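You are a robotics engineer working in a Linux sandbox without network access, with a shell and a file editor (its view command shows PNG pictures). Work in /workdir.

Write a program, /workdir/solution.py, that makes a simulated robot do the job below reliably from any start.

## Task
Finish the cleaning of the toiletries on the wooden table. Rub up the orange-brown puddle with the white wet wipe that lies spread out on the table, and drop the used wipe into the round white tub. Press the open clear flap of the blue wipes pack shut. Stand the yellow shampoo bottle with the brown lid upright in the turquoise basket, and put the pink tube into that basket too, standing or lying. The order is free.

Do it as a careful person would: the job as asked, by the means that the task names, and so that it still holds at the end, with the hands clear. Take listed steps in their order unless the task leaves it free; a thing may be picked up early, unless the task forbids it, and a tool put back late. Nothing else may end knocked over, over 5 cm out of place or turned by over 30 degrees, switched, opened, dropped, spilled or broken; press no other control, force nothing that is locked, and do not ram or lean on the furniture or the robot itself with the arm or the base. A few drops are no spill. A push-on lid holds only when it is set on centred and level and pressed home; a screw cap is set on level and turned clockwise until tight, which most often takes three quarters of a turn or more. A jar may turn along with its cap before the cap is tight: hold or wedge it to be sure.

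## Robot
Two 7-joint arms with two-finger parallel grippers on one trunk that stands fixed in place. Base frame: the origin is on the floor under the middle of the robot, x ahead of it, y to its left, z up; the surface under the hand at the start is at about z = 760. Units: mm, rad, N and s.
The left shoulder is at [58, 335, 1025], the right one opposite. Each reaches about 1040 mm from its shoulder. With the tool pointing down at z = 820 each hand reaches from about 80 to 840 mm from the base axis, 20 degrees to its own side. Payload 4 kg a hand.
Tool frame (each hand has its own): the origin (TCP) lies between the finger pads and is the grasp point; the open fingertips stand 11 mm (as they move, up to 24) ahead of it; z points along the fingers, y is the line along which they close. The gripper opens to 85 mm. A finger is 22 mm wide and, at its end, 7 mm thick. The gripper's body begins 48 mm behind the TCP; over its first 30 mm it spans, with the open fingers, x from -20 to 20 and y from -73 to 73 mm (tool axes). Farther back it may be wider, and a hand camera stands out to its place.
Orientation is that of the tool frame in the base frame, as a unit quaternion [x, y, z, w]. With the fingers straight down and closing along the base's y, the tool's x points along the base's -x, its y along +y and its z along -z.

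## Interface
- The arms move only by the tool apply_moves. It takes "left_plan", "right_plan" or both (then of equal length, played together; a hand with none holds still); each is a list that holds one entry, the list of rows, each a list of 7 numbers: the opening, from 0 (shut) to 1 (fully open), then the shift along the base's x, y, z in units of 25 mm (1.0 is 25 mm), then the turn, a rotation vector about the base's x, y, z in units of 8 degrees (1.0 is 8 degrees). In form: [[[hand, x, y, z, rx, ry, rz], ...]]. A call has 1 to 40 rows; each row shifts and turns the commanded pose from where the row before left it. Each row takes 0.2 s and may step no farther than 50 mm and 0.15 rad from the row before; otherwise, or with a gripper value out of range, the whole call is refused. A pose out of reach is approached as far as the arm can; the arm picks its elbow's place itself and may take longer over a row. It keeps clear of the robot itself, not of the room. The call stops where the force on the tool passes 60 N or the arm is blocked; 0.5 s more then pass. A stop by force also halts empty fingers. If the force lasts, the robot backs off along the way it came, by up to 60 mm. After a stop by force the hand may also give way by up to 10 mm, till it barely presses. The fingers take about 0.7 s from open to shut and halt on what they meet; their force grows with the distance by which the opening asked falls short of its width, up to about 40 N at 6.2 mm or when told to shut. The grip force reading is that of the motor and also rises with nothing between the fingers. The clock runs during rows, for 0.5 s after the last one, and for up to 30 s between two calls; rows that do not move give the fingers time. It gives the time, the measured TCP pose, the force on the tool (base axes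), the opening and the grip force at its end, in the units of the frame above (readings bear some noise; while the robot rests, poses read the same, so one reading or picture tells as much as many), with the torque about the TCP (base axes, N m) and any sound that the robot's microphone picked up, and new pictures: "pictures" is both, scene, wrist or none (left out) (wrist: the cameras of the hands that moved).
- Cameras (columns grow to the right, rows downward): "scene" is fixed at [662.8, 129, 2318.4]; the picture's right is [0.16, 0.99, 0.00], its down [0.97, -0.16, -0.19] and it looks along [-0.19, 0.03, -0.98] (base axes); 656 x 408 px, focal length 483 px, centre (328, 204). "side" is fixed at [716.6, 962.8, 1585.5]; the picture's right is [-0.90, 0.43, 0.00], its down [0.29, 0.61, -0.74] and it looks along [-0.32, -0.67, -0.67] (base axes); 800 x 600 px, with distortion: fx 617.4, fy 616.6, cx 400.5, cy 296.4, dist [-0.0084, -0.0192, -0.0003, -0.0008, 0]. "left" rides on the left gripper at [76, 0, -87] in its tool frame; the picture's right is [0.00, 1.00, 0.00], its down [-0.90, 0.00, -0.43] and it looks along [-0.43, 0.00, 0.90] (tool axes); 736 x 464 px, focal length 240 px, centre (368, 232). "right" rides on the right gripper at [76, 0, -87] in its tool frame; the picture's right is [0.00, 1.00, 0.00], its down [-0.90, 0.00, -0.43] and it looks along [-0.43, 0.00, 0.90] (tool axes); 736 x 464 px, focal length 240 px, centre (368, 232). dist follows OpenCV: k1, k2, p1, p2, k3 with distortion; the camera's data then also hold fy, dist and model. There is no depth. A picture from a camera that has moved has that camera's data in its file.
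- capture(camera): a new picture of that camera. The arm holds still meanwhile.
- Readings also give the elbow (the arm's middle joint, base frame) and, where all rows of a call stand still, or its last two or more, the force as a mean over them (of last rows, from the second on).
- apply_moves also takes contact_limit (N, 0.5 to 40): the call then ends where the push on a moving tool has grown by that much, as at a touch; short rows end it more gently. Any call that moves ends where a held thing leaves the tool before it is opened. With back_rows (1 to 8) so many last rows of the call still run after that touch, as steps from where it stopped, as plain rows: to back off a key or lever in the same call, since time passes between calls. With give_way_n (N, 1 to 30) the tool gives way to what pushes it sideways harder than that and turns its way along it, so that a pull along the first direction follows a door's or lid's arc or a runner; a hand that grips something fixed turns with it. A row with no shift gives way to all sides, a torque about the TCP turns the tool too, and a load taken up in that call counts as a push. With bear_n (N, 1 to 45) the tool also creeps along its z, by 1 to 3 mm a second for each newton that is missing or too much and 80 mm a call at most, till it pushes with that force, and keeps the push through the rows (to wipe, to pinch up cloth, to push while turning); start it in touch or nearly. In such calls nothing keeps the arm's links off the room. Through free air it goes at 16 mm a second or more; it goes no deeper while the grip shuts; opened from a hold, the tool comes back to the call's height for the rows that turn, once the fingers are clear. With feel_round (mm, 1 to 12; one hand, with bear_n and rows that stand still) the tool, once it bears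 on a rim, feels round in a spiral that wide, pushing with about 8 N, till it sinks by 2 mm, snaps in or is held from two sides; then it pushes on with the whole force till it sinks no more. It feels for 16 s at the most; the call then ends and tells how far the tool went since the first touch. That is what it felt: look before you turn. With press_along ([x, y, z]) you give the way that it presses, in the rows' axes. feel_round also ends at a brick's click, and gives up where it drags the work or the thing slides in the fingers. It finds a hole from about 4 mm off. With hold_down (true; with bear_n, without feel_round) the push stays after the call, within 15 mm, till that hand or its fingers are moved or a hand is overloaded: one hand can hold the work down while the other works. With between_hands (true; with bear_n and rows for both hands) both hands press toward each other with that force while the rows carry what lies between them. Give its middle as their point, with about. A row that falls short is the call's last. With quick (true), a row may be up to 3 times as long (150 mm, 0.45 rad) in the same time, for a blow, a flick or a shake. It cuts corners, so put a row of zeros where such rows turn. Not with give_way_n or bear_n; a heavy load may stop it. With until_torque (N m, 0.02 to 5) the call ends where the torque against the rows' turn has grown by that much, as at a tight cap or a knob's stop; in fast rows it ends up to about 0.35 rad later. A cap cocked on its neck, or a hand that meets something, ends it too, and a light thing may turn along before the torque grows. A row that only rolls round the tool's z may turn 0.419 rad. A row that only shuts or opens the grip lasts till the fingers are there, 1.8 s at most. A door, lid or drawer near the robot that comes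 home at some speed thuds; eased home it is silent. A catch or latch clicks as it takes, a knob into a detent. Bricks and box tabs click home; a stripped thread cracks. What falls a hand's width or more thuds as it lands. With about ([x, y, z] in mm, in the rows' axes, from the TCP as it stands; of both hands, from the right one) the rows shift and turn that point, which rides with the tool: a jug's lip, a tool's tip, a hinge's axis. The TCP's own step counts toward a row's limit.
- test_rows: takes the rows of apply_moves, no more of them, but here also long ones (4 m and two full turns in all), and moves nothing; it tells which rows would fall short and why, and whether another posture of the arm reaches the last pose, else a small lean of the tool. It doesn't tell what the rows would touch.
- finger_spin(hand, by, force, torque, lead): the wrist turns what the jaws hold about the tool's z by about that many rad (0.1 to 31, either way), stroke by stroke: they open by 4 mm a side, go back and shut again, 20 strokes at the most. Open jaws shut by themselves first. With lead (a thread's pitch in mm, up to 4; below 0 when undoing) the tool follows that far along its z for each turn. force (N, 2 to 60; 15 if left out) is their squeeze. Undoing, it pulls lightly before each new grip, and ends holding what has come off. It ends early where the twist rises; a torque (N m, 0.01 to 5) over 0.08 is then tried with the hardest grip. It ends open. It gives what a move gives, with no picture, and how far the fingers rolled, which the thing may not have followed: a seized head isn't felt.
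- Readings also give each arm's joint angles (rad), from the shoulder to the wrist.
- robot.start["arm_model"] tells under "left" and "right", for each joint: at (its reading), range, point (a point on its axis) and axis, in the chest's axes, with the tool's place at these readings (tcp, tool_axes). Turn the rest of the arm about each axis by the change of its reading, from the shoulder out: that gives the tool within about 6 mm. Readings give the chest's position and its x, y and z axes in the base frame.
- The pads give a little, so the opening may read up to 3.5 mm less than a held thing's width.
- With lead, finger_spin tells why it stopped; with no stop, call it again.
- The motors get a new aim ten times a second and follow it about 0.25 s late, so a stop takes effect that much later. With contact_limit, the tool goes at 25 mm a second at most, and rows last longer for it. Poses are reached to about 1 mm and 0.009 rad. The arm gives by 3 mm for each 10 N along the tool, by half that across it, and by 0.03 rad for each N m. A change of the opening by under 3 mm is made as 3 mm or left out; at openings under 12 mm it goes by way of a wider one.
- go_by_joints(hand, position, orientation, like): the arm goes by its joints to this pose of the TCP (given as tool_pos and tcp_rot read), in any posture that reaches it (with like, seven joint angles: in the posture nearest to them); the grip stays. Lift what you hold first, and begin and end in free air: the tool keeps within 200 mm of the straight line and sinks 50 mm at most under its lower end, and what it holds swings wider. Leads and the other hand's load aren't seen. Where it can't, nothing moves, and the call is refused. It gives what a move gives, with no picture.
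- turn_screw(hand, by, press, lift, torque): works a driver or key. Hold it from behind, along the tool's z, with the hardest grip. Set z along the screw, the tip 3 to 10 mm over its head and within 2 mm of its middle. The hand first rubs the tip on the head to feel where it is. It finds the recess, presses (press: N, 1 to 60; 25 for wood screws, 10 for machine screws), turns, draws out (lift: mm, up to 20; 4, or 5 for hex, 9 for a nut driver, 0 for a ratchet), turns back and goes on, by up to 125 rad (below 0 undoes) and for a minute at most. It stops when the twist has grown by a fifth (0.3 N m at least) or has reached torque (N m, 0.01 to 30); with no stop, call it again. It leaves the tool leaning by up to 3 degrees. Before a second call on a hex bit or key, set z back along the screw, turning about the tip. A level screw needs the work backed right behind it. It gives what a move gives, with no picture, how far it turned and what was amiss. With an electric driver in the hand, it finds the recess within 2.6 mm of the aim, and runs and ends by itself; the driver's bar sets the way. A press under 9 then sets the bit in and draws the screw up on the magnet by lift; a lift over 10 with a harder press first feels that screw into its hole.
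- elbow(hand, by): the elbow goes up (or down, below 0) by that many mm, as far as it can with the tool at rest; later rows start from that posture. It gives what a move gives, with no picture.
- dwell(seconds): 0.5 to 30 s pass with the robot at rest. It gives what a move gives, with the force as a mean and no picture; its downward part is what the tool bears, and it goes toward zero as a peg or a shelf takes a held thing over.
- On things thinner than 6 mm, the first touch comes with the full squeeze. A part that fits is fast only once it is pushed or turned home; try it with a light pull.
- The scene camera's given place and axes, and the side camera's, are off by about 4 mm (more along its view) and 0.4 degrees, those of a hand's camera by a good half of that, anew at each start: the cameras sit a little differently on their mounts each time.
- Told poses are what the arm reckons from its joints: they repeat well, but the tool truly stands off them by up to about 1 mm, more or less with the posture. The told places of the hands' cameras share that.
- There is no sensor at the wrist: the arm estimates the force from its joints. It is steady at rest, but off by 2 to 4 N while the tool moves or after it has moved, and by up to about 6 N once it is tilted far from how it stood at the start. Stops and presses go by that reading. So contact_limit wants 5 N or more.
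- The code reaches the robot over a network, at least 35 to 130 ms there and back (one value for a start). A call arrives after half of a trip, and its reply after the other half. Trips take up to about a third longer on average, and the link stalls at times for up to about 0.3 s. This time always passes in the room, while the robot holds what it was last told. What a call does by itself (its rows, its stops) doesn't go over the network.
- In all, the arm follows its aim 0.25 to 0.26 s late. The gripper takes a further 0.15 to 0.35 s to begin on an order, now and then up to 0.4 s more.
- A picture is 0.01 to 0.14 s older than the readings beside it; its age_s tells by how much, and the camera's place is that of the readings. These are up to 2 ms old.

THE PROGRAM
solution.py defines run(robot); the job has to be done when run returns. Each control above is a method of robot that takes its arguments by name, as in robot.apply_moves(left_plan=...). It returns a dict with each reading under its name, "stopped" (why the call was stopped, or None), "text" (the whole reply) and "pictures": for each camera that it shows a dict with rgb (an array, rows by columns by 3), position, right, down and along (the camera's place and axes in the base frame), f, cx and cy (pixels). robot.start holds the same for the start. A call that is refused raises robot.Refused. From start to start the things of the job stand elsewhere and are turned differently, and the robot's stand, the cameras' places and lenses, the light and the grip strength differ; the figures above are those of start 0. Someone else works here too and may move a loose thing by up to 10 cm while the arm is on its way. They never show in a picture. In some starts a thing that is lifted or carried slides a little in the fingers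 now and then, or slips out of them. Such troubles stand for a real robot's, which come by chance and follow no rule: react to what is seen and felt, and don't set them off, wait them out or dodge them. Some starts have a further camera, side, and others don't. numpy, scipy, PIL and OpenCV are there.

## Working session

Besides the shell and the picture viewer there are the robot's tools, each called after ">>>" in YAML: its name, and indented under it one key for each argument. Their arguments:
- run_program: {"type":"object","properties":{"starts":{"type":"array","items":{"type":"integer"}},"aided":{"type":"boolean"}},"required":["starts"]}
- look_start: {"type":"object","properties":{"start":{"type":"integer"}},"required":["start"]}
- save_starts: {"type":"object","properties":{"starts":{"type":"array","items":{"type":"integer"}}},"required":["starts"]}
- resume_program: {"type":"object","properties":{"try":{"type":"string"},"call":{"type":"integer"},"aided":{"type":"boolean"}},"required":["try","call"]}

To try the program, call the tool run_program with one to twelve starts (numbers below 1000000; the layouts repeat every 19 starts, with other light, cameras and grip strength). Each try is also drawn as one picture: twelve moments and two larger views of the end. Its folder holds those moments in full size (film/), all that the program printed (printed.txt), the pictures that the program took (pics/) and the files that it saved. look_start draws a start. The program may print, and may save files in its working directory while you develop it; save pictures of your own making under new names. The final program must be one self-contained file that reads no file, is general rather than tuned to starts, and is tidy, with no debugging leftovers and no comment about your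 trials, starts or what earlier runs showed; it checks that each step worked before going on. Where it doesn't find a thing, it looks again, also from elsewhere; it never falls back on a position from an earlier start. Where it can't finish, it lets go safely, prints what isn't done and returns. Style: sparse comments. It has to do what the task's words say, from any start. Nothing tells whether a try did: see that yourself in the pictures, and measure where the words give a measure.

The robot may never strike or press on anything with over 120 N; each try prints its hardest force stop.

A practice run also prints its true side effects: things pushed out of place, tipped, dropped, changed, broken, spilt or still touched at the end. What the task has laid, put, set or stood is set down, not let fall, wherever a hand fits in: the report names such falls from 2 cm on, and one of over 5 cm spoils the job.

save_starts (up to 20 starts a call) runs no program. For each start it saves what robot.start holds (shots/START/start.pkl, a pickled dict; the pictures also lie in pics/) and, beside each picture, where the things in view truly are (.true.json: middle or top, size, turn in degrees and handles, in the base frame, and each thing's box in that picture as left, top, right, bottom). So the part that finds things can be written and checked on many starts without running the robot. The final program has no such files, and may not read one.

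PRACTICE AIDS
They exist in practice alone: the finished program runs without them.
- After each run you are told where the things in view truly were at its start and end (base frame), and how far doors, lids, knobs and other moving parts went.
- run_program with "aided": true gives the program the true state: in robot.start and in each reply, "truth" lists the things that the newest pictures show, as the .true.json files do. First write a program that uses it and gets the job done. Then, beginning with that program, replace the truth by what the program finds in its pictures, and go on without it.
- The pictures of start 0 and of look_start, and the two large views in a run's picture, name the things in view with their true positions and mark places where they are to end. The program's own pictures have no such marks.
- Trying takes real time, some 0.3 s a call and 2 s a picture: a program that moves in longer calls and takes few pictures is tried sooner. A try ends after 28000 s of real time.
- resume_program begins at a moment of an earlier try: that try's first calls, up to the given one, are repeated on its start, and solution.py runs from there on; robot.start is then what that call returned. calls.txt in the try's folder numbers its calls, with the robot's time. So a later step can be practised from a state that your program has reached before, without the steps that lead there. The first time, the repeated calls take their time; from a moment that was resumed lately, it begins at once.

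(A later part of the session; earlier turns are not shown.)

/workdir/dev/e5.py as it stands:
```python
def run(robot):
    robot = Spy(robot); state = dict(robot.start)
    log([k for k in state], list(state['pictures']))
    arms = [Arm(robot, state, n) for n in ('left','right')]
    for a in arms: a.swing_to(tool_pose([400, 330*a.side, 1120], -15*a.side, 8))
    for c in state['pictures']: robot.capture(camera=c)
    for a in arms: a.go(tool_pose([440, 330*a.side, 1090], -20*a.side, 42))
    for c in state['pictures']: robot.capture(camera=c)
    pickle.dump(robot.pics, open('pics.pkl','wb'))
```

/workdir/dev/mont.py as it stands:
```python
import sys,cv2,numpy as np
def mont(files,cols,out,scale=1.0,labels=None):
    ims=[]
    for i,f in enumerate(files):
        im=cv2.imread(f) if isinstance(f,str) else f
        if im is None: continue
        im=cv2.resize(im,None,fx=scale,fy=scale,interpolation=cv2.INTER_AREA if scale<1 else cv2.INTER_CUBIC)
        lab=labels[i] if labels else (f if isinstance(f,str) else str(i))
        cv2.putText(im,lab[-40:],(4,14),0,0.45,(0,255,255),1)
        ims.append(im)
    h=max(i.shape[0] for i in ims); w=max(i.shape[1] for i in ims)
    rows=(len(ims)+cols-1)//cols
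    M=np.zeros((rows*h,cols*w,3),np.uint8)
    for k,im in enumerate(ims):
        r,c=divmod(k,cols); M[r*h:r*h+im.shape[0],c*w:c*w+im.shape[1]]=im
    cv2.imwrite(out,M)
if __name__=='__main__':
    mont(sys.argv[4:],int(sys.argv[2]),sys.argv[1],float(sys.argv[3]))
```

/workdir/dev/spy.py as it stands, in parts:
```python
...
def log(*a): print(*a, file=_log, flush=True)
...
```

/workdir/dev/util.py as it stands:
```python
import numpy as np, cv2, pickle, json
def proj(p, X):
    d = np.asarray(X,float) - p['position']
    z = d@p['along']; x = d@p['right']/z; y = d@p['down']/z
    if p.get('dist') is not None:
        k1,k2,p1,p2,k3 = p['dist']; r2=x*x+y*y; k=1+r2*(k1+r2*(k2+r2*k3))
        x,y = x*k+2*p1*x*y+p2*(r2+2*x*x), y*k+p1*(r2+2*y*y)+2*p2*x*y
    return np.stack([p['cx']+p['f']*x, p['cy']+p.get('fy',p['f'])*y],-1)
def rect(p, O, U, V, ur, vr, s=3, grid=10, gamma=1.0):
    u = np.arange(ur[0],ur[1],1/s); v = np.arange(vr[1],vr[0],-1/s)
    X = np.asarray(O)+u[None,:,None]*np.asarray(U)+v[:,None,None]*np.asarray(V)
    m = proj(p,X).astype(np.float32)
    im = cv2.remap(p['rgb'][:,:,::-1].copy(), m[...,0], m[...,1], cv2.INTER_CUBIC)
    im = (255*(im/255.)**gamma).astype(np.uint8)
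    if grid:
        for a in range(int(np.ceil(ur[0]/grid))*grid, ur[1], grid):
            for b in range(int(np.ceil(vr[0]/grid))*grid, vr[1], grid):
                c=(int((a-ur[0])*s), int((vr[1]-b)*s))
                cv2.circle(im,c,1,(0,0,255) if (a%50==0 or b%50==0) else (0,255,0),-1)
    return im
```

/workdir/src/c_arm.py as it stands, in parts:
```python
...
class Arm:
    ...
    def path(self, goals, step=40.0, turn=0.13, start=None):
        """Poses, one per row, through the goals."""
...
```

```bash
cd /workdir && python - <<'E'
import sys,pickle; sys.path[:0]=['dev']
from mont import mont
ims=[]
for s in (20,22,27,28):
    P=pickle.load(open(f'runs/009_start{s}/pics.pkl','rb'))
    print([c for c,*_ in P])
    ims+=[p['rgb'][:,:,::-1].copy() for c,p,*_ in P if c!='side']
mont(ims,3,'dev/m1.png',0.7)
E
cat runs/009_start20/log.txt
```

```text
[]
[]
[]
[]
['stopped', 'text', 't', 'left_tool_pos', 'left_tcp_rot', 'left_force', 'left_torque', 'left_opening', 'left_grasp_force', 'left_joint angles', 'left_elbow', 'right_tool_pos', 'right_tcp_rot', 'right_force', 'right_torque', 'right_opening', 'right_grasp_force', 'right_joint angles', 'right_elbow', 'chest position', 'chest axes', 'truth', 'pictures', 'arm_model'] ['scene', 'right', 'left', 'side']
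   #1 t=6.9 left go_by_joints [400.0, 329.7, 1120.2] F [0.7, 0.5, 1.1] op 85.3 q [0.2, -0.0, 0.2, 1.7, -0.0, 1.4, 0.3]  
   #2 t=13.9 right go_by_joints [400.0, -330.5, 1119.9] F [-1.0, 0.7, -0.2] op 85.3 q [-0.1, -0.0, -0.1, 1.7, -0.0, 1.4, 0.3]  
   #3 t=15.5 left 5 [439.6, 329.7, 1089.8] F [0.1, -0.7, -0.1] op 85.3 q [0.3, -0.3, 0.5, 2.2, -0.4, 0.6, 0.8]  
   #4 t=17.0 right 5 [440.0, -329.6, 1089.7] F [1.0, 0.8, -0.2] op 85.3 q [0.0, -0.2, 0.3, 2.2, -0.6, 0.7, 1.0]  Traceback (most recent call last):
  File "<stdin>", line 8, in <module>
  File "/workdir/dev/mont.py", line 11, in mont
    h=max(i.shape[0] for i in ims); w=max(i.shape[1] for i in ims)
ValueError: max() iterable argument is empty
```

View /workdir/dev/m1.png

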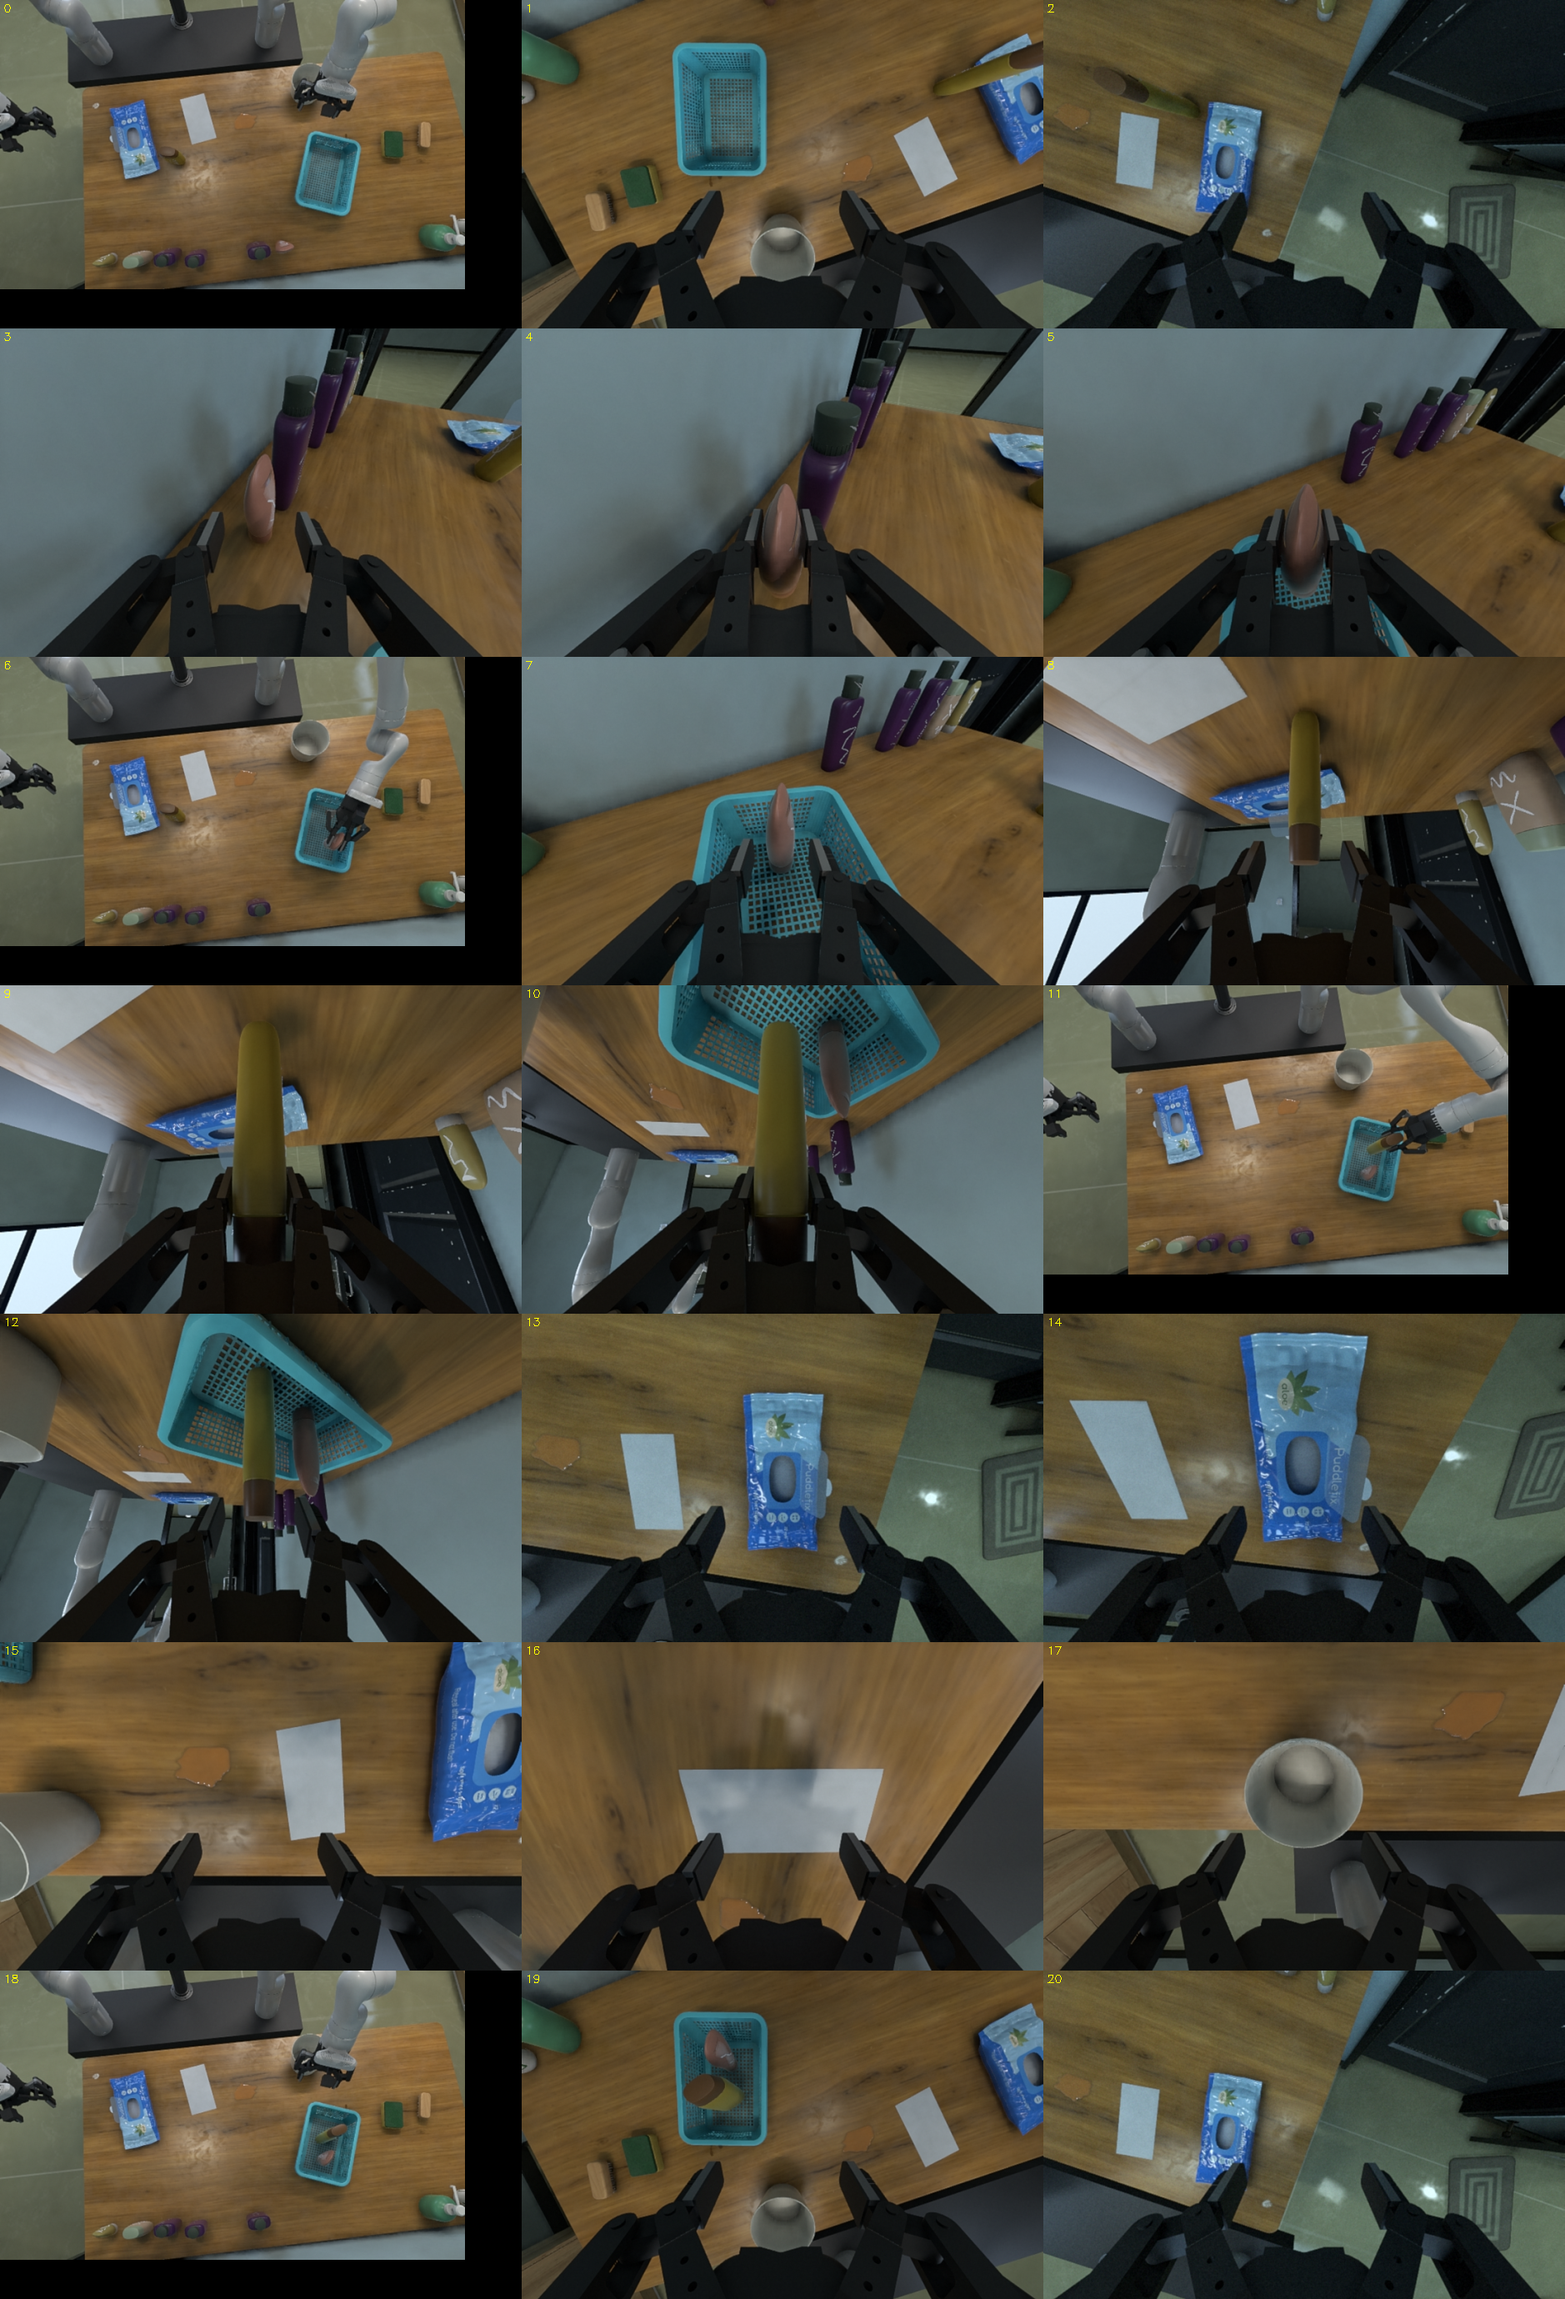

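```bash
cd /workdir && sed -i "s/for c in state\['pictures'\]: robot/for c in robot.start['pictures']: robot/" dev/e5.py && cat src/a_head.py src/c_arm.py src/d_plan.py dev/spy.py dev/e5.py > solution.py; rm -rf runs/009_*/pics.pkl
```

```text
(no output)
```

>>> run_program:
  starts: [27,28,31,32,33,34,35,36,37]
  aided: true

```text
start 27: the program ran to its end; ended at 18 s after 12 calls; force stops 0; side effects: none; picture: runs/010_start27/film.png
truly, at the start (base frame, mm): wet wipe middle [421.0, -25.0, 761.0], its own corners [[501.0, 41.0, 760.0], [323.0, 11.0, 760.0], [330.0, -26.0, 761.0], [507.0, 4.0, 761.0]], 66% lying open; waste tub middle [407.0, 417.0, 813.0], turned -134.0 degrees; wipes pack flap middle [484.0, -296.0, 823.0], turned to 120.0 degrees (shut 0.0, open 176.0); shampoo bottle middle [762.0, -231.0, 833.0], turned -106.0 degrees; basket top [712.0, 213.0, 764.0], turned -93.0 degrees; face wash tube middle [904.0, 222.0, 833.0], turned -82.0 degrees; plastic basket middle [712.0, 213.0, 800.0], turned -93.0 degrees; wipes pack middle [477.0, -254.0, 778.0], turned -170.0 degrees; shampoo bottle lid middle [762.0, -231.0, 915.0], turned to -0.0 degrees (shut 0.0, open 150.0)
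truly, at the end (base frame, mm): wet wipe middle [421.0, -25.0, 761.0], its own corners [[501.0, 41.0, 760.0], [323.0, 11.0, 760.0], [330.0, -26.0, 761.0], [507.0, 4.0, 761.0]], 66% lying open; waste tub middle [407.0, 417.0, 813.0], turned -134.0 degrees; wipes pack flap middle [484.0, -296.0, 823.0], turned to 120.0 degrees (shut 0.0, open 176.0); shampoo bottle middle [762.0, -231.0, 833.0], turned -106.0 degrees; basket top [712.0, 213.0, 764.0], turned -93.0 degrees; face wash tube middle [904.0, 222.0, 833.0], turned -82.0 degrees; plastic basket middle [712.0, 213.0, 800.0], turned -93.0 degrees; wipes pack middle [477.0, -254.0, 778.0], turned -170.0 degrees; shampoo bottle lid middle [762.0, -231.0, 915.0], turned to -0.0 degrees (shut 0.0, open 150.0)
truly, parts that move: wipes pack flap turns from 0 (shut) to 176 (open) degrees: 120 at the start, 120 to 120 on the way, 120 at the end; shampoo bottle lid turns from 0 (shut) to 150 (open) degrees: -0 at the start, -0 to -0 on the way, -0 at the end

start 28: the program ran to its end; ended at 18 s after 12 calls; force stops 0; side effects: none; picture: runs/010_start28/film.png
truly, at the start (base frame, mm): wet wipe middle [371.0, -25.0, 761.0], its own corners [[451.0, 41.0, 760.0], [273.0, 11.0, 760.0], [280.0, -26.0, 761.0], [457.0, 4.0, 761.0]], 66% lying open; waste tub middle [440.0, 490.0, 813.0], turned -106.0 degrees; wipes pack flap middle [434.0, -296.0, 823.0], turned to 120.0 degrees (shut 0.0, open 176.0); shampoo bottle middle [679.0, -118.0, 833.0], turned 40.0 degrees; basket top [574.0, 156.0, 764.0], turned 91.0 degrees; face wash tube middle [854.0, 222.0, 833.0], turned -82.0 degrees; plastic basket middle [574.0, 156.0, 800.0], turned 91.0 degrees; wipes pack middle [427.0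, -254.0, 778.0], turned -170.0 degrees; shampoo bottle lid middle [679.0, -118.0, 915.0], turned to -0.0 degrees (shut 0.0, open 150.0)
truly, at the end (base frame, mm): wet wipe middle [371.0, -25.0, 761.0], its own corners [[451.0, 41.0, 760.0], [273.0, 11.0, 760.0], [280.0, -26.0, 761.0], [457.0, 4.0, 761.0]], 66% lying open; waste tub middle [440.0, 490.0, 813.0], turned -106.0 degrees; wipes pack flap middle [434.0, -296.0, 823.0], turned to 120.0 degrees (shut 0.0, open 176.0); shampoo bottle middle [679.0, -118.0, 833.0], turned 40.0 degrees; basket top [574.0, 156.0, 764.0], turned 91.0 degrees; face wash tube middle [854.0, 222.0, 833.0], turned -82.0 degrees; plastic basket middle [574.0, 156.0, 800.0], turned 91.0 degrees; wipes pack middle [427.0, -254.0, 778.0], turned -170.0 degrees; shampoo bottle lid middle [679.0, -118.0, 915.0], turned to -0.0 degrees (shut 0.0, open 150.0)
truly, parts that move: wipes pack flap turns from 0 (shut) to 176 (open) degrees: 120 at the start, 120 to 120 on the way, 120 at the end; shampoo bottle lid turns from 0 (shut) to 150 (open) degrees: -0 at the start, -0 to -0 on the way, -0 at the end

start 31: the program ran to its end; ended at 19 s after 12 calls; force stops 0; side effects: none; picture: runs/010_start31/film.png
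truly, at the start (base frame, mm): wet wipe middle [421.0, -25.0, 761.0], its own corners [[501.0, 41.0, 760.0], [323.0, 11.0, 760.0], [330.0, -26.0, 761.0], [507.0, 4.0, 761.0]], 66% lying open; waste tub middle [355.0, 297.0, 813.0], turned -7.0 degrees; wipes pack flap middle [484.0, -296.0, 823.0], turned to 120.0 degrees (shut 0.0, open 176.0); shampoo bottle middle [714.0, -120.0, 833.0], turned -57.0 degrees; basket top [681.0, 178.0, 764.0], turned 111.0 degrees; face wash tube middle [904.0, 222.0, 833.0], turned -82.0 degrees; plastic basket middle [681.0, 178.0, 800.0], turned 111.0 degrees; shampoo bottle lid middle [714.0, -120.0, 915.0], turned to -0.0 degrees (shut 0.0, open 150.0); wipes pack middle [477.0, -254.0, 778.0], turned -170.0 degrees
truly, at the end (base frame, mm): wet wipe middle [421.0, -25.0, 761.0], its own corners [[501.0, 41.0, 760.0], [323.0, 11.0, 760.0], [330.0, -26.0, 761.0], [507.0, 4.0, 761.0]], 66% lying open; waste tub middle [355.0, 297.0, 813.0], turned -7.0 degrees; wipes pack flap middle [484.0, -296.0, 823.0], turned to 120.0 degrees (shut 0.0, open 176.0); shampoo bottle middle [714.0, -120.0, 833.0], turned -57.0 degrees; basket top [681.0, 178.0, 764.0], turned 111.0 degrees; face wash tube middle [904.0, 222.0, 833.0], turned -82.0 degrees; plastic basket middle [681.0, 178.0, 800.0], turned 111.0 degrees; wipes pack middle [477.0, -254.0, 778.0], turned -170.0 degrees; shampoo bottle lid middle [714.0, -120.0, 915.0], turned to -0.0 degrees (shut 0.0, open 150.0)
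truly, parts that move: wipes pack flap turns from 0 (shut) to 176 (open) degrees: 120 at the start, 120 to 120 on the way, 120 at the end; shampoo bottle lid turns from 0 (shut) to 150 (open) degrees: -0 at the start, -0 to -0 on the way, -0 at the end

start 32: the program ran to its end; ended at 18 s after 12 calls; force stops 0; side effects: none; picture: runs/010_start32/film.png
truly, at the start (base frame, mm): wet wipe middle [371.0, -125.0, 761.0], its own corners [[451.0, -59.0, 760.0], [273.0, -89.0, 760.0], [280.0, -126.0, 761.0], [457.0, -96.0, 761.0]], 66% lying open; waste tub middle [465.0, 361.0, 813.0], turned -33.0 degrees; wipes pack flap middle [434.0, -396.0, 823.0], turned to 120.0 degrees (shut 0.0, open 176.0); shampoo bottle middle [611.0, -120.0, 833.0], turned 57.0 degrees; basket top [639.0, 65.0, 764.0], turned -169.0 degrees; face wash tube middle [853.0, 122.0, 833.0], turned -82.0 degrees; plastic basket middle [639.0, 65.0, 800.0], turned -169.0 degrees; shampoo bottle lid middle [611.0, -120.0, 915.0], turned to -0.0 degrees (shut 0.0, open 150.0); wipes pack middle [427.0, -353.0, 778.0], turned -170.0 degrees
truly, at the end (base frame, mm): wet wipe middle [371.0, -125.0, 761.0], its own corners [[451.0, -59.0, 760.0], [273.0, -89.0, 760.0], [280.0, -126.0, 761.0], [457.0, -96.0, 761.0]], 66% lying open; waste tub middle [465.0, 361.0, 813.0], turned -33.0 degrees; wipes pack flap middle [434.0, -396.0, 823.0], turned to 120.0 degrees (shut 0.0, open 176.0); shampoo bottle middle [611.0, -120.0, 833.0], turned 57.0 degrees; basket top [639.0, 65.0, 764.0], turned -169.0 degrees; face wash tube middle [853.0, 122.0, 833.0], turned -82.0 degrees; plastic basket middle [639.0, 65.0, 800.0], turned -169.0 degrees; wipes pack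 middle [427.0, -353.0, 778.0], turned -170.0 degrees; shampoo bottle lid middle [611.0, -120.0, 915.0], turned to -0.0 degrees (shut 0.0, open 150.0); sponge middle [550.0, 570.0, 776.0]; bottle cap middle [840.0, -247.0, 932.0], turned -90.0 degrees; body wash bottle lid middle [839.0, -348.0, 889.0], turned to -0.0 degrees (shut 0.0, open 150.0)
truly, parts that move: wipes pack flap turns from 0 (shut) to 176 (open) degrees: 120 at the start, 120 to 120 on the way, 120 at the end; shampoo bottle lid turns from 0 (shut) to 150 (open) degrees: -0 at the start, -0 to -0 on the way, -0 at the end; body wash bottle lid turns from 0 (shut) to 150 (open) degrees: -0 at the start, -0 to -0 on the way, -0 at the end

start 33: the program ran to its end; ended at 19 s after 12 calls; force stops 0; side effects: none; picture: runs/010_start33/film.png
truly, at the start (base frame, mm): wet wipe middle [371.0, -25.0, 761.0], its own corners [[451.0, 41.0, 760.0], [273.0, 11.0, 760.0], [280.0, -26.0, 761.0], [457.0, 4.0, 761.0]], 66% lying open; waste tub middle [393.0, 419.0, 813.0], turned 73.0 degrees; wipes pack flap middle [434.0, -296.0, 823.0], turned to 120.0 degrees (shut 0.0, open 176.0); shampoo bottle middle [629.0, -5.0, 833.0], turned -168.0 degrees; basket top [678.0, 317.0, 764.0], turned 108.0 degrees; face wash tube middle [854.0, 222.0, 833.0], turned -82.0 degrees; plastic basket middle [678.0, 317.0, 800.0], turned 108.0 degrees; shampoo bottle lid middle [629.0, -5.0, 915.0], turned to -0.0 degrees (shut 0.0, open 150.0); wipes pack middle [427.0, -254.0, 778.0], turned -170.0 degrees; bottle cap middle [840.0, -147.0, 932.0], turned -90.0 degrees; bottle cap middle [854.0, -59.0, 920.0], turned -88.0 degrees
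truly, at the end (base frame, mm): wet wipe middle [371.0, -25.0, 761.0], its own corners [[451.0, 41.0, 760.0], [273.0, 11.0, 760.0], [280.0, -26.0, 761.0], [457.0, 4.0, 761.0]], 66% lying open; waste tub middle [393.0, 419.0, 813.0], turned 73.0 degrees; wipes pack flap middle [434.0, -296.0, 823.0], turned to 120.0 degrees (shut 0.0, open 176.0); shampoo bottle middle [629.0, -5.0, 833.0], turned -168.0 degrees; basket top [678.0, 317.0, 764.0], turned 108.0 degrees; face wash tube middle [854.0, 222.0, 833.0], turned -82.0 degrees; plastic basket middle [678.0, 317.0, 800.0], turned 108.0 degrees; wipes pack middle [427.0, -254.0, 778.0], turned -170.0 degrees; shampoo bottle lid middle [629.0, -5.0, 915.0], turned to -0.0 degrees (shut 0.0, open 150.0)
truly, parts that move: wipes pack flap turns from 0 (shut) to 176 (open) degrees: 120 at the start, 120 to 120 on the way, 120 at the end; shampoo bottle lid turns from 0 (shut) to 150 (open) degrees: -0 at the start, -0 to -0 on the way, -0 at the end

start 34: the program ran to its end; ended at 19 s after 12 calls; force stops 0; side effects: none; picture: runs/010_start34/film.png
truly, at the start (base frame, mm): wet wipe middle [371.0, -75.0, 761.0], its own corners [[451.0, -9.0, 760.0], [273.0, -39.0, 760.0], [280.0, -76.0, 761.0], [457.0, -46.0, 761.0]], 66% lying open; waste tub middle [403.0, 392.0, 813.0], turned 160.0 degrees; wipes pack flap middle [434.0, -346.0, 823.0], turned to 120.0 degrees (shut 0.0, open 176.0); shampoo bottle middle [615.0, -46.0, 833.0], turned -58.0 degrees; basket top [658.0, 194.0, 764.0], turned 103.0 degrees; face wash tube middle [853.0, 172.0, 833.0], turned -82.0 degrees; plastic basket middle [658.0, 194.0, 800.0], turned 103.0 degrees; shampoo bottle lid middle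 [615.0, -46.0, 915.0], turned to -0.0 degrees (shut 0.0, open 150.0); wipes pack middle [427.0, -303.0, 778.0], turned -170.0 degrees
truly, at the end (base frame, mm): wet wipe middle [371.0, -75.0, 761.0], its own corners [[451.0, -9.0, 760.0], [273.0, -39.0, 760.0], [280.0, -76.0, 761.0], [457.0, -46.0, 761.0]], 66% lying open; waste tub middle [403.0, 392.0, 813.0], turned 160.0 degrees; wipes pack flap middle [434.0, -346.0, 823.0], turned to 120.0 degrees (shut 0.0, open 176.0); shampoo bottle middle [615.0, -46.0, 833.0], turned -58.0 degrees; basket top [658.0, 194.0, 764.0], turned 103.0 degrees; face wash tube middle [853.0, 172.0, 833.0], turned -82.0 degrees; plastic basket middle [658.0, 194.0, 800.0], turned 103.0 degrees; wipes pack middle [427.0, -303.0, 778.0], turned -170.0 degrees; shampoo bottle lid middle [615.0, -46.0, 915.0], turned to -0.0 degrees (shut 0.0, open 150.0); sponge middle [550.0, 620.0, 776.0]; body wash bottle lid middle [839.0, -298.0, 889.0], turned to -0.0 degrees (shut 0.0, open 150.0); bottle cap middle [840.0, -197.0, 932.0], turned -90.0 degrees
truly, parts that move: wipes pack flap turns from 0 (shut) to 176 (open) degrees: 120 at the start, 120 to 120 on the way, 120 at the end; shampoo bottle lid turns from 0 (shut) to 150 (open) degrees: -0 at the start, -0 to -0 on the way, -0 at the end; body wash bottle lid turns from 0 (shut) to 150 (open) degrees: -0 at the start, -0 to -0 on the way, -0 at the end

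start 35: the program ran to its end; ended at 17 s after 12 calls; force stops 0; side effects: none; picture: runs/010_start35/film.png
truly, at the start (base frame, mm): wet wipe middle [371.0, -75.0, 761.0], its own corners [[451.0, -9.0, 760.0], [273.0, -39.0, 760.0], [280.0, -76.0, 761.0], [457.0, -46.0, 761.0]], 66% lying open; waste tub middle [260.0, 443.0, 813.0], turned 90.0 degrees; wipes pack flap middle [434.0, -346.0, 823.0], turned to 120.0 degrees (shut 0.0, open 176.0); shampoo bottle middle [576.0, -112.0, 833.0], turned -164.0 degrees; basket top [608.0, 364.0, 764.0], turned -112.0 degrees; face wash tube middle [853.0, 172.0, 833.0], turned -82.0 degrees; plastic basket middle [608.0, 364.0, 800.0], turned -112.0 degrees; shampoo bottle lid middle [576.0, -112.0, 915.0], turned to -0.0 degrees (shut 0.0, open 150.0); wipes pack middle [427.0, -303.0, 778.0], turned -170.0 degrees
truly, at the end (base frame, mm): wet wipe middle [371.0, -75.0, 761.0], its own corners [[451.0, -9.0, 760.0], [273.0, -39.0, 760.0], [280.0, -76.0, 761.0], [457.0, -46.0, 761.0]], 66% lying open; waste tub middle [260.0, 443.0, 813.0], turned 90.0 degrees; wipes pack flap middle [434.0, -346.0, 823.0], turned to 120.0 degrees (shut 0.0, open 176.0); shampoo bottle middle [576.0, -112.0, 833.0], turned -164.0 degrees; basket top [608.0, 364.0, 764.0], turned -112.0 degrees; face wash tube middle [853.0, 172.0, 833.0], turned -82.0 degrees; plastic basket middle [608.0, 364.0, 800.0], turned -112.0 degrees; shampoo bottle lid middle [576.0, -112.0, 915.0], turned to -0.0 degrees (shut 0.0, open 150.0); wipes pack middle [427.0, -303.0, 778.0], turned -170.0 degrees; sponge middle [550.0, 620.0, 776.0]; body wash bottle lid middle [839.0, -298.0, 889.0], turned to -0.0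 degrees (shut 0.0, open 150.0); bottle cap middle [840.0, -197.0, 932.0], turned -90.0 degrees
truly, parts that move: wipes pack flap turns from 0 (shut) to 176 (open) degrees: 120 at the start, 120 to 120 on the way, 120 at the end; shampoo bottle lid turns from 0 (shut) to 150 (open) degrees: -0 at the start, -0 to -0 on the way, -0 at the end; body wash bottle lid turns from 0 (shut) to 150 (open) degrees: -0 at the start, -0 to -0 on the way, -0 at the end

start 36: the program ran to its end; ended at 18 s after 12 calls; force stops 0; side effects: none; picture: runs/010_start36/film.png
truly, at the start (base frame, mm): wet wipe middle [371.0, -25.0, 761.0], its own corners [[451.0, 41.0, 760.0], [273.0, 11.0, 760.0], [280.0, -26.0, 761.0], [457.0, 4.0, 761.0]], 66% lying open; waste tub middle [322.0, 283.0, 813.0], turned 89.0 degrees; wipes pack flap middle [434.0, -296.0, 823.0], turned to 120.0 degrees (shut 0.0, open 176.0); shampoo bottle middle [578.0, 103.0, 833.0], turned -91.0 degrees; basket top [637.0, 313.0, 764.0], turned 62.0 degrees; face wash tube middle [854.0, 222.0, 833.0], turned -82.0 degrees; plastic basket middle [637.0, 313.0, 800.0], turned 62.0 degrees; shampoo bottle lid middle [578.0, 103.0, 915.0], turned to -0.0 degrees (shut 0.0, open 150.0); wipes pack middle [427.0, -254.0, 778.0], turned -170.0 degrees
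truly, at the end (base frame, mm): wet wipe middle [371.0, -25.0, 761.0], its own corners [[451.0, 41.0, 760.0], [273.0, 11.0, 760.0], [280.0, -26.0, 761.0], [457.0, 4.0, 761.0]], 66% lying open; waste tub middle [322.0, 283.0, 813.0], turned 89.0 degrees; wipes pack flap middle [434.0, -296.0, 823.0], turned to 120.0 degrees (shut 0.0, open 176.0); shampoo bottle middle [578.0, 103.0, 833.0], turned -91.0 degrees; basket top [637.0, 313.0, 764.0], turned 62.0 degrees; face wash tube middle [854.0, 222.0, 833.0], turned -82.0 degrees; plastic basket middle [637.0, 313.0, 800.0], turned 62.0 degrees; shampoo bottle lid middle [578.0, 103.0, 915.0], turned to -0.0 degrees (shut 0.0, open 150.0); wipes pack middle [427.0, -254.0, 778.0], turned -170.0 degrees
truly, parts that move: wipes pack flap turns from 0 (shut) to 176 (open) degrees: 120 at the start, 120 to 120 on the way, 120 at the end; shampoo bottle lid turns from 0 (shut) to 150 (open) degrees: -0 at the start, -0 to -0 on the way, -0 at the end

start 37: the program ran to its end; ended at 18 s after 12 calls; force stops 0; side effects: none; picture: runs/010_start37/film.png
truly, at the start (base frame, mm): wet wipe middle [371.0, -25.0, 761.0], its own corners [[451.0, 41.0, 760.0], [273.0, 11.0, 760.0], [280.0, -26.0, 761.0], [457.0, 4.0, 761.0]], 66% lying open; waste tub middle [343.0, 559.0, 813.0], turned -14.0 degrees; wipes pack flap middle [434.0, -296.0, 823.0], turned to 120.0 degrees (shut 0.0, open 176.0); shampoo bottle middle [519.0, -58.0, 833.0], turned -135.0 degrees; basket top [474.0, 332.0, 764.0], turned 4.0 degrees; face wash tube middle [854.0, 222.0, 833.0], turned -82.0 degrees; plastic basket middle [474.0, 332.0, 800.0], turned 4.0 degrees; shampoo bottle lid middle [519.0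, -58.0, 915.0], turned to -0.0 degrees (shut 0.0, open 150.0); wipes pack middle [427.0, -254.0, 778.0], turned -170.0 degrees; bottle cap middle [840.0, -147.0, 932.0], turned -90.0 degrees
truly, at the end (base frame, mm): wet wipe middle [371.0, -25.0, 761.0], its own corners [[451.0, 41.0, 760.0], [273.0, 11.0, 760.0], [280.0, -26.0, 761.0], [457.0, 4.0, 761.0]], 66% lying open; waste tub middle [343.0, 559.0, 813.0], turned -14.0 degrees; wipes pack flap middle [434.0, -296.0, 823.0], turned to 120.0 degrees (shut 0.0, open 176.0); shampoo bottle middle [519.0, -58.0, 833.0], turned -135.0 degrees; basket top [474.0, 332.0, 764.0], turned 4.0 degrees; face wash tube middle [854.0, 222.0, 833.0], turned -82.0 degrees; plastic basket middle [474.0, 332.0, 800.0], turned 4.0 degrees; wipes pack middle [427.0, -254.0, 778.0], turned -170.0 degrees; shampoo bottle lid middle [519.0, -58.0, 915.0], turned to -0.0 degrees (shut 0.0, open 150.0)
truly, parts that move: wipes pack flap turns from 0 (shut) to 176 (open) degrees: 120 at the start, 120 to 120 on the way, 120 at the end; shampoo bottle lid turns from 0 (shut) to 150 (open) degrees: -0 at the start, -0 to -0 on the way, -0 at the end
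```

```bash
cd /workdir && python - <<'E'
import sys,pickle; sys.path[:0]=['dev']
from mont import mont
ims=[]
for s in (27,32,37):
    P=pickle.load(open(f'runs/010_start{s}/pics.pkl','rb'))
    d=[(c,p) for c,p,*_ in P]
    for half in (d[:len(d)//2],d[len(d)//2:]):
        h=dict(half); ims+=[h[c]['rgb'][:,:,::-1].copy() for c in ('scene','left','right')]
mont(ims,3,'dev/m1.png',0.75)
E
```

```text
(no output)
```

View /workdir/dev/m1.png

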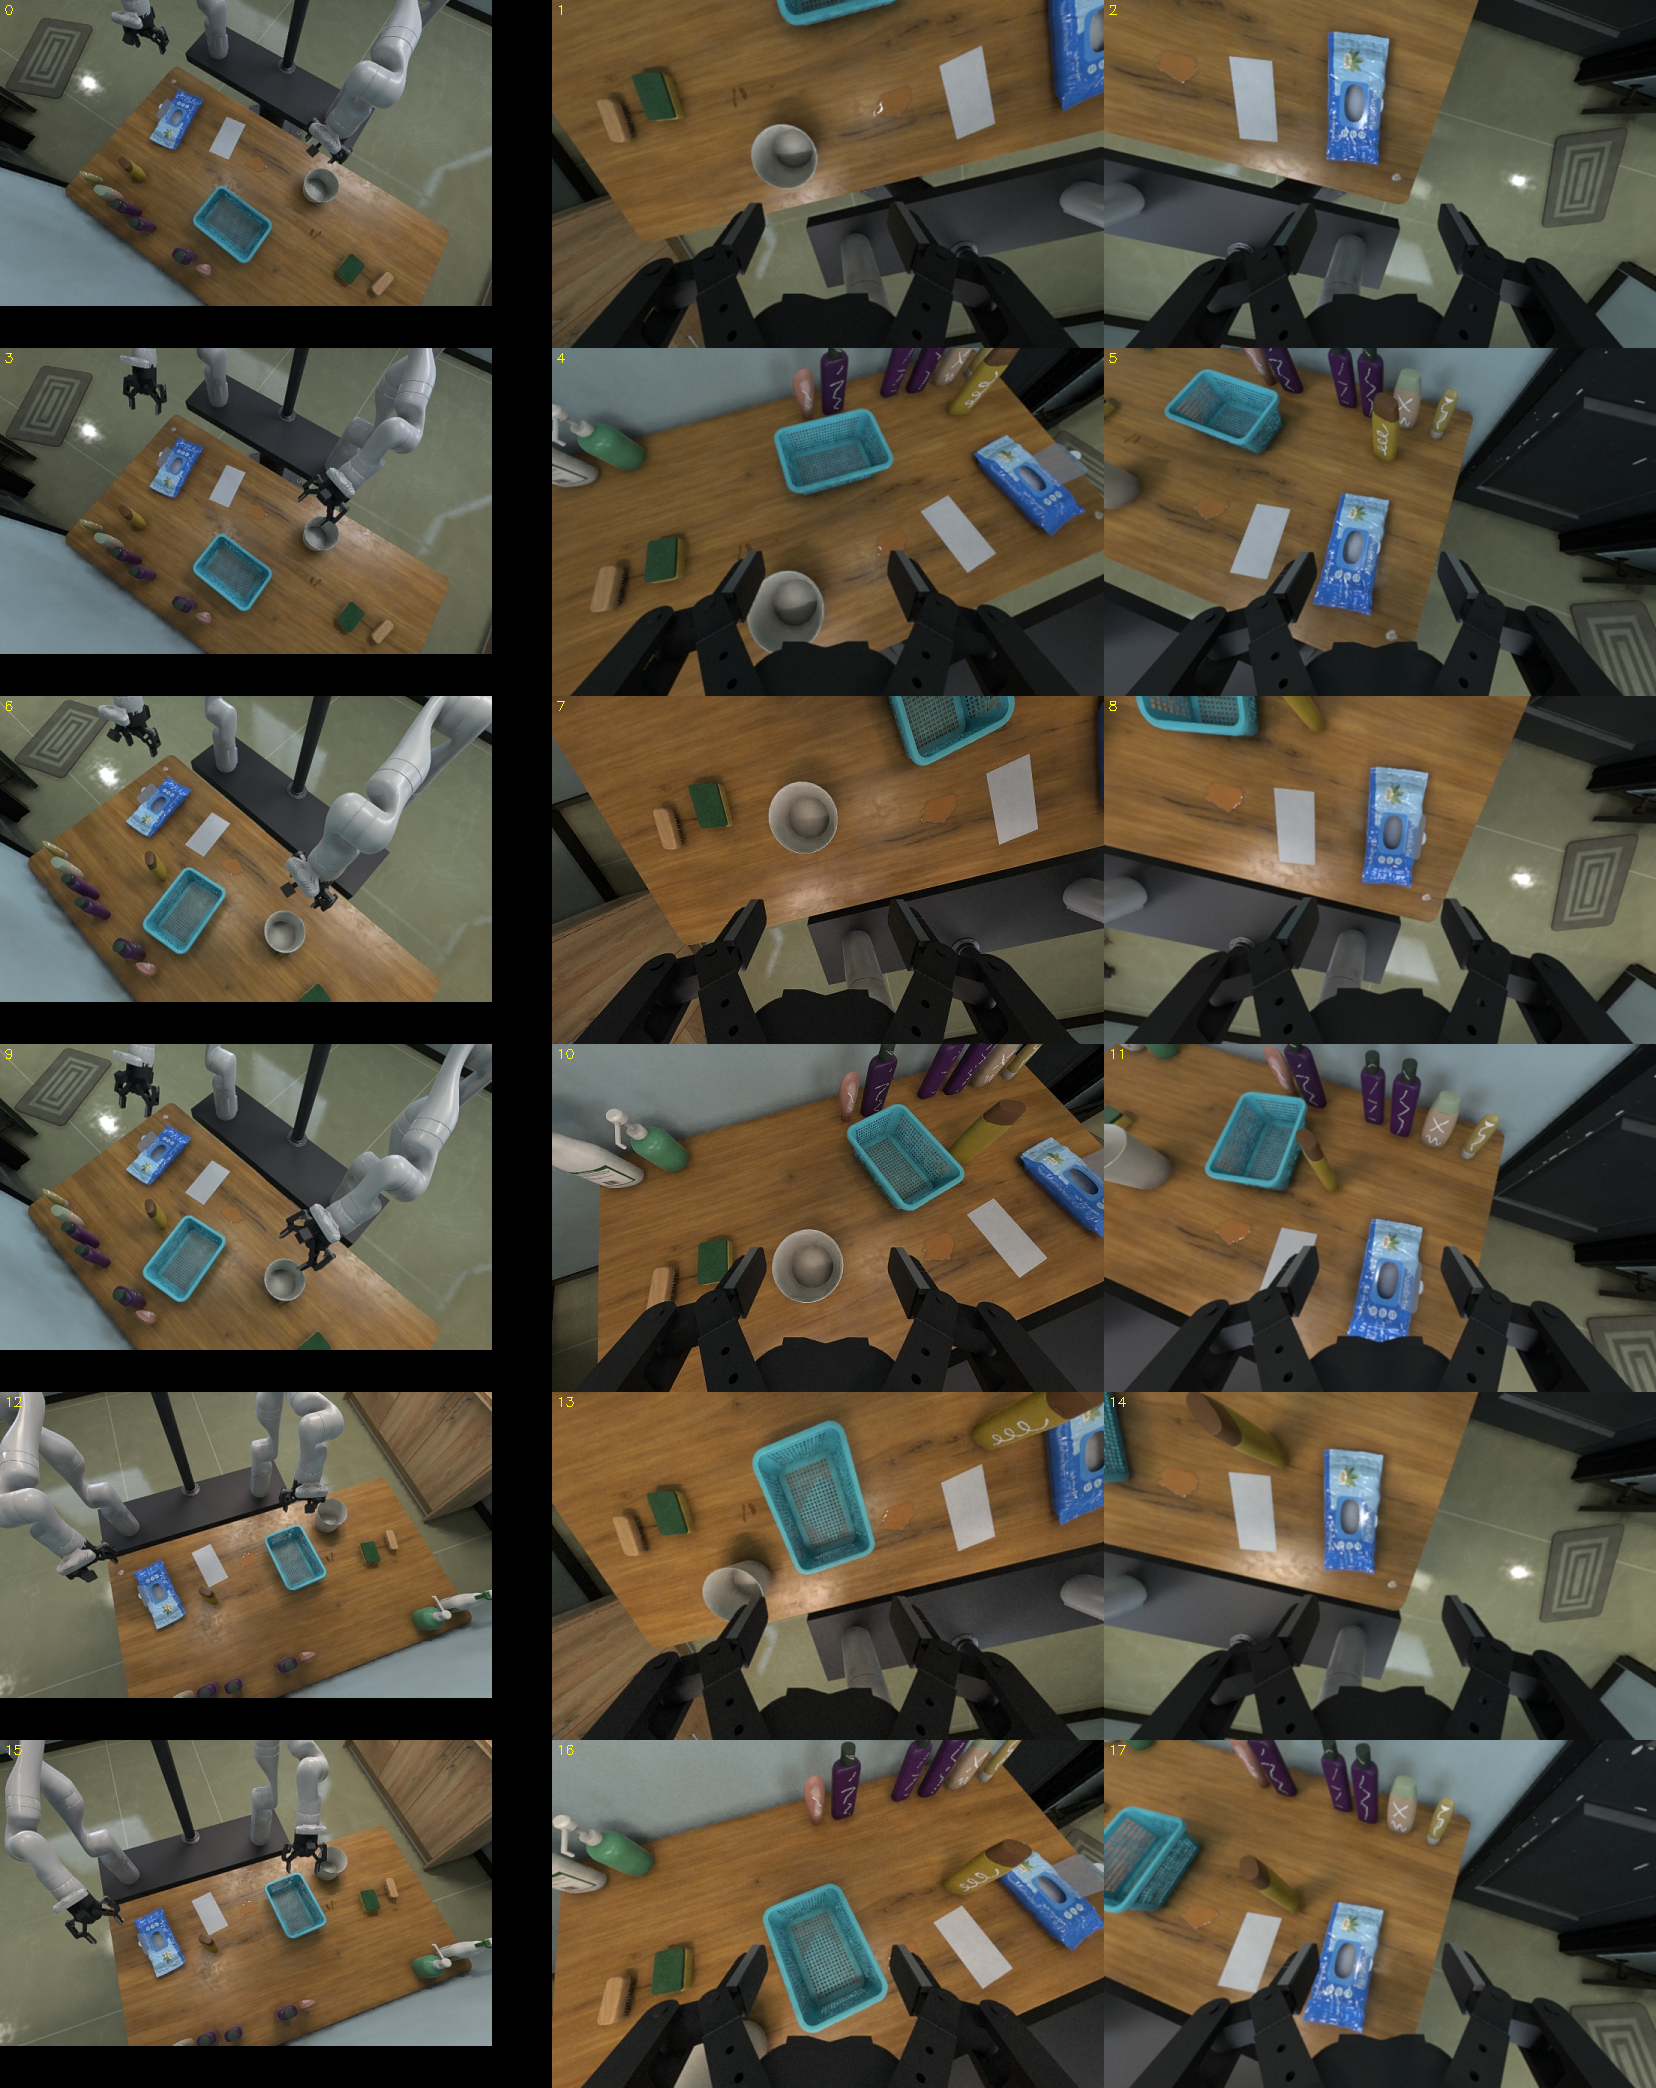

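```bash
cd /workdir && cat > dev/col2.py <<'E'
import sys,pickle,glob; sys.path[:0]=['/workdir/dev']
import numpy as np, cv2
from util import *
for s in (1,4,8):
    P=pickle.load(open(f'runs/008_start{s}/pics.pkl','rb'))
    out=[]
    for c,p,t in P:
        if c!='left': continue
        rgb=p['rgb'].astype(np.float32); hsv=cv2.cvtColor(rgb/255,cv2.COLOR_RGB2HSV)
        m=(abs(hsv[...,0]-33)<9)&(hsv[...,1]>.35)&(hsv[...,2]>.15)
        w=np.median(rgb[m],0); g=np.median(rgb[440:460,215:235].reshape(-1,3),0)
        out.append('%3.0f %.2f %.2f'%(w[1],np.log(w[0]/w[1]),np.log(w[2]/w[1])))
    print(s,' | '.join(out))
E
python dev/col2.py; python - <<'E'
import pickle
for s in range(20):
    st=pickle.load(open(f'/workdir/shots/{s}/start.pkl','rb'))
    P=st.get('pictures') or st
    print(s,[(c,round(P[c]['f']),P[c]['rgb'].shape[:2], 'dist' in P[c], P[c].get('model')) for c in ('scene','left','side') if c in P][:3]) if s%4==0 else None
E
```

```text
1  82 0.28 -0.56 |  61 0.28 -0.53 |  79 0.28 -0.56 |  69 0.29 -0.52 |  73 0.28 -0.58 |  63 0.30 -0.53 |  78 0.30 -0.55 |  77 0.28 -0.52 |  78 0.27 -0.51 |  78 0.30 -0.57 |  81 0.29 -0.57
4  88 0.31 -0.61 |  83 0.32 -0.59 |  77 0.33 -0.61 |  91 0.32 -0.60 |  90 0.31 -0.59 |  83 0.33 -0.59 |  77 0.32 -0.63 |  84 0.33 -0.60 |  93 0.32 -0.62 |  91 0.31 -0.56 |  83 0.31 -0.55 |  96 0.31 -0.61 |  90 0.32 -0.61
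8  89 0.22 -0.56 |  82 0.23 -0.54 |  86 0.24 -0.54 |  92 0.23 -0.51 |  81 0.22 -0.52 |  85 0.23 -0.51 |  84 0.21 -0.48 |  96 0.24 -0.54 |  91 0.23 -0.54
0 [('scene', 483, (408, 656), False, None), ('left', 240, (464, 736), False, None), ('side', 617, (600, 800), True, 'radial')]
4 [('scene', 312, (408, 656), False, None), ('left', 240, (464, 736), False, None), ('side', 620, (600, 800), True, 'radial')]
8 [('scene', 416, (408, 656), False, None), ('left', 240, (464, 736), False, None), ('side', 563, (600, 800), True, 'radial')]
12 [('scene', 396, (408, 656), False, None), ('left', 240, (464, 736), False, None), ('side', 671, (600, 800), True, 'radial')]
16 [('scene', 390, (408, 656), False, None), ('left', 240, (464, 736), False, None), ('side', 804, (600, 800), True, 'radial')]
```

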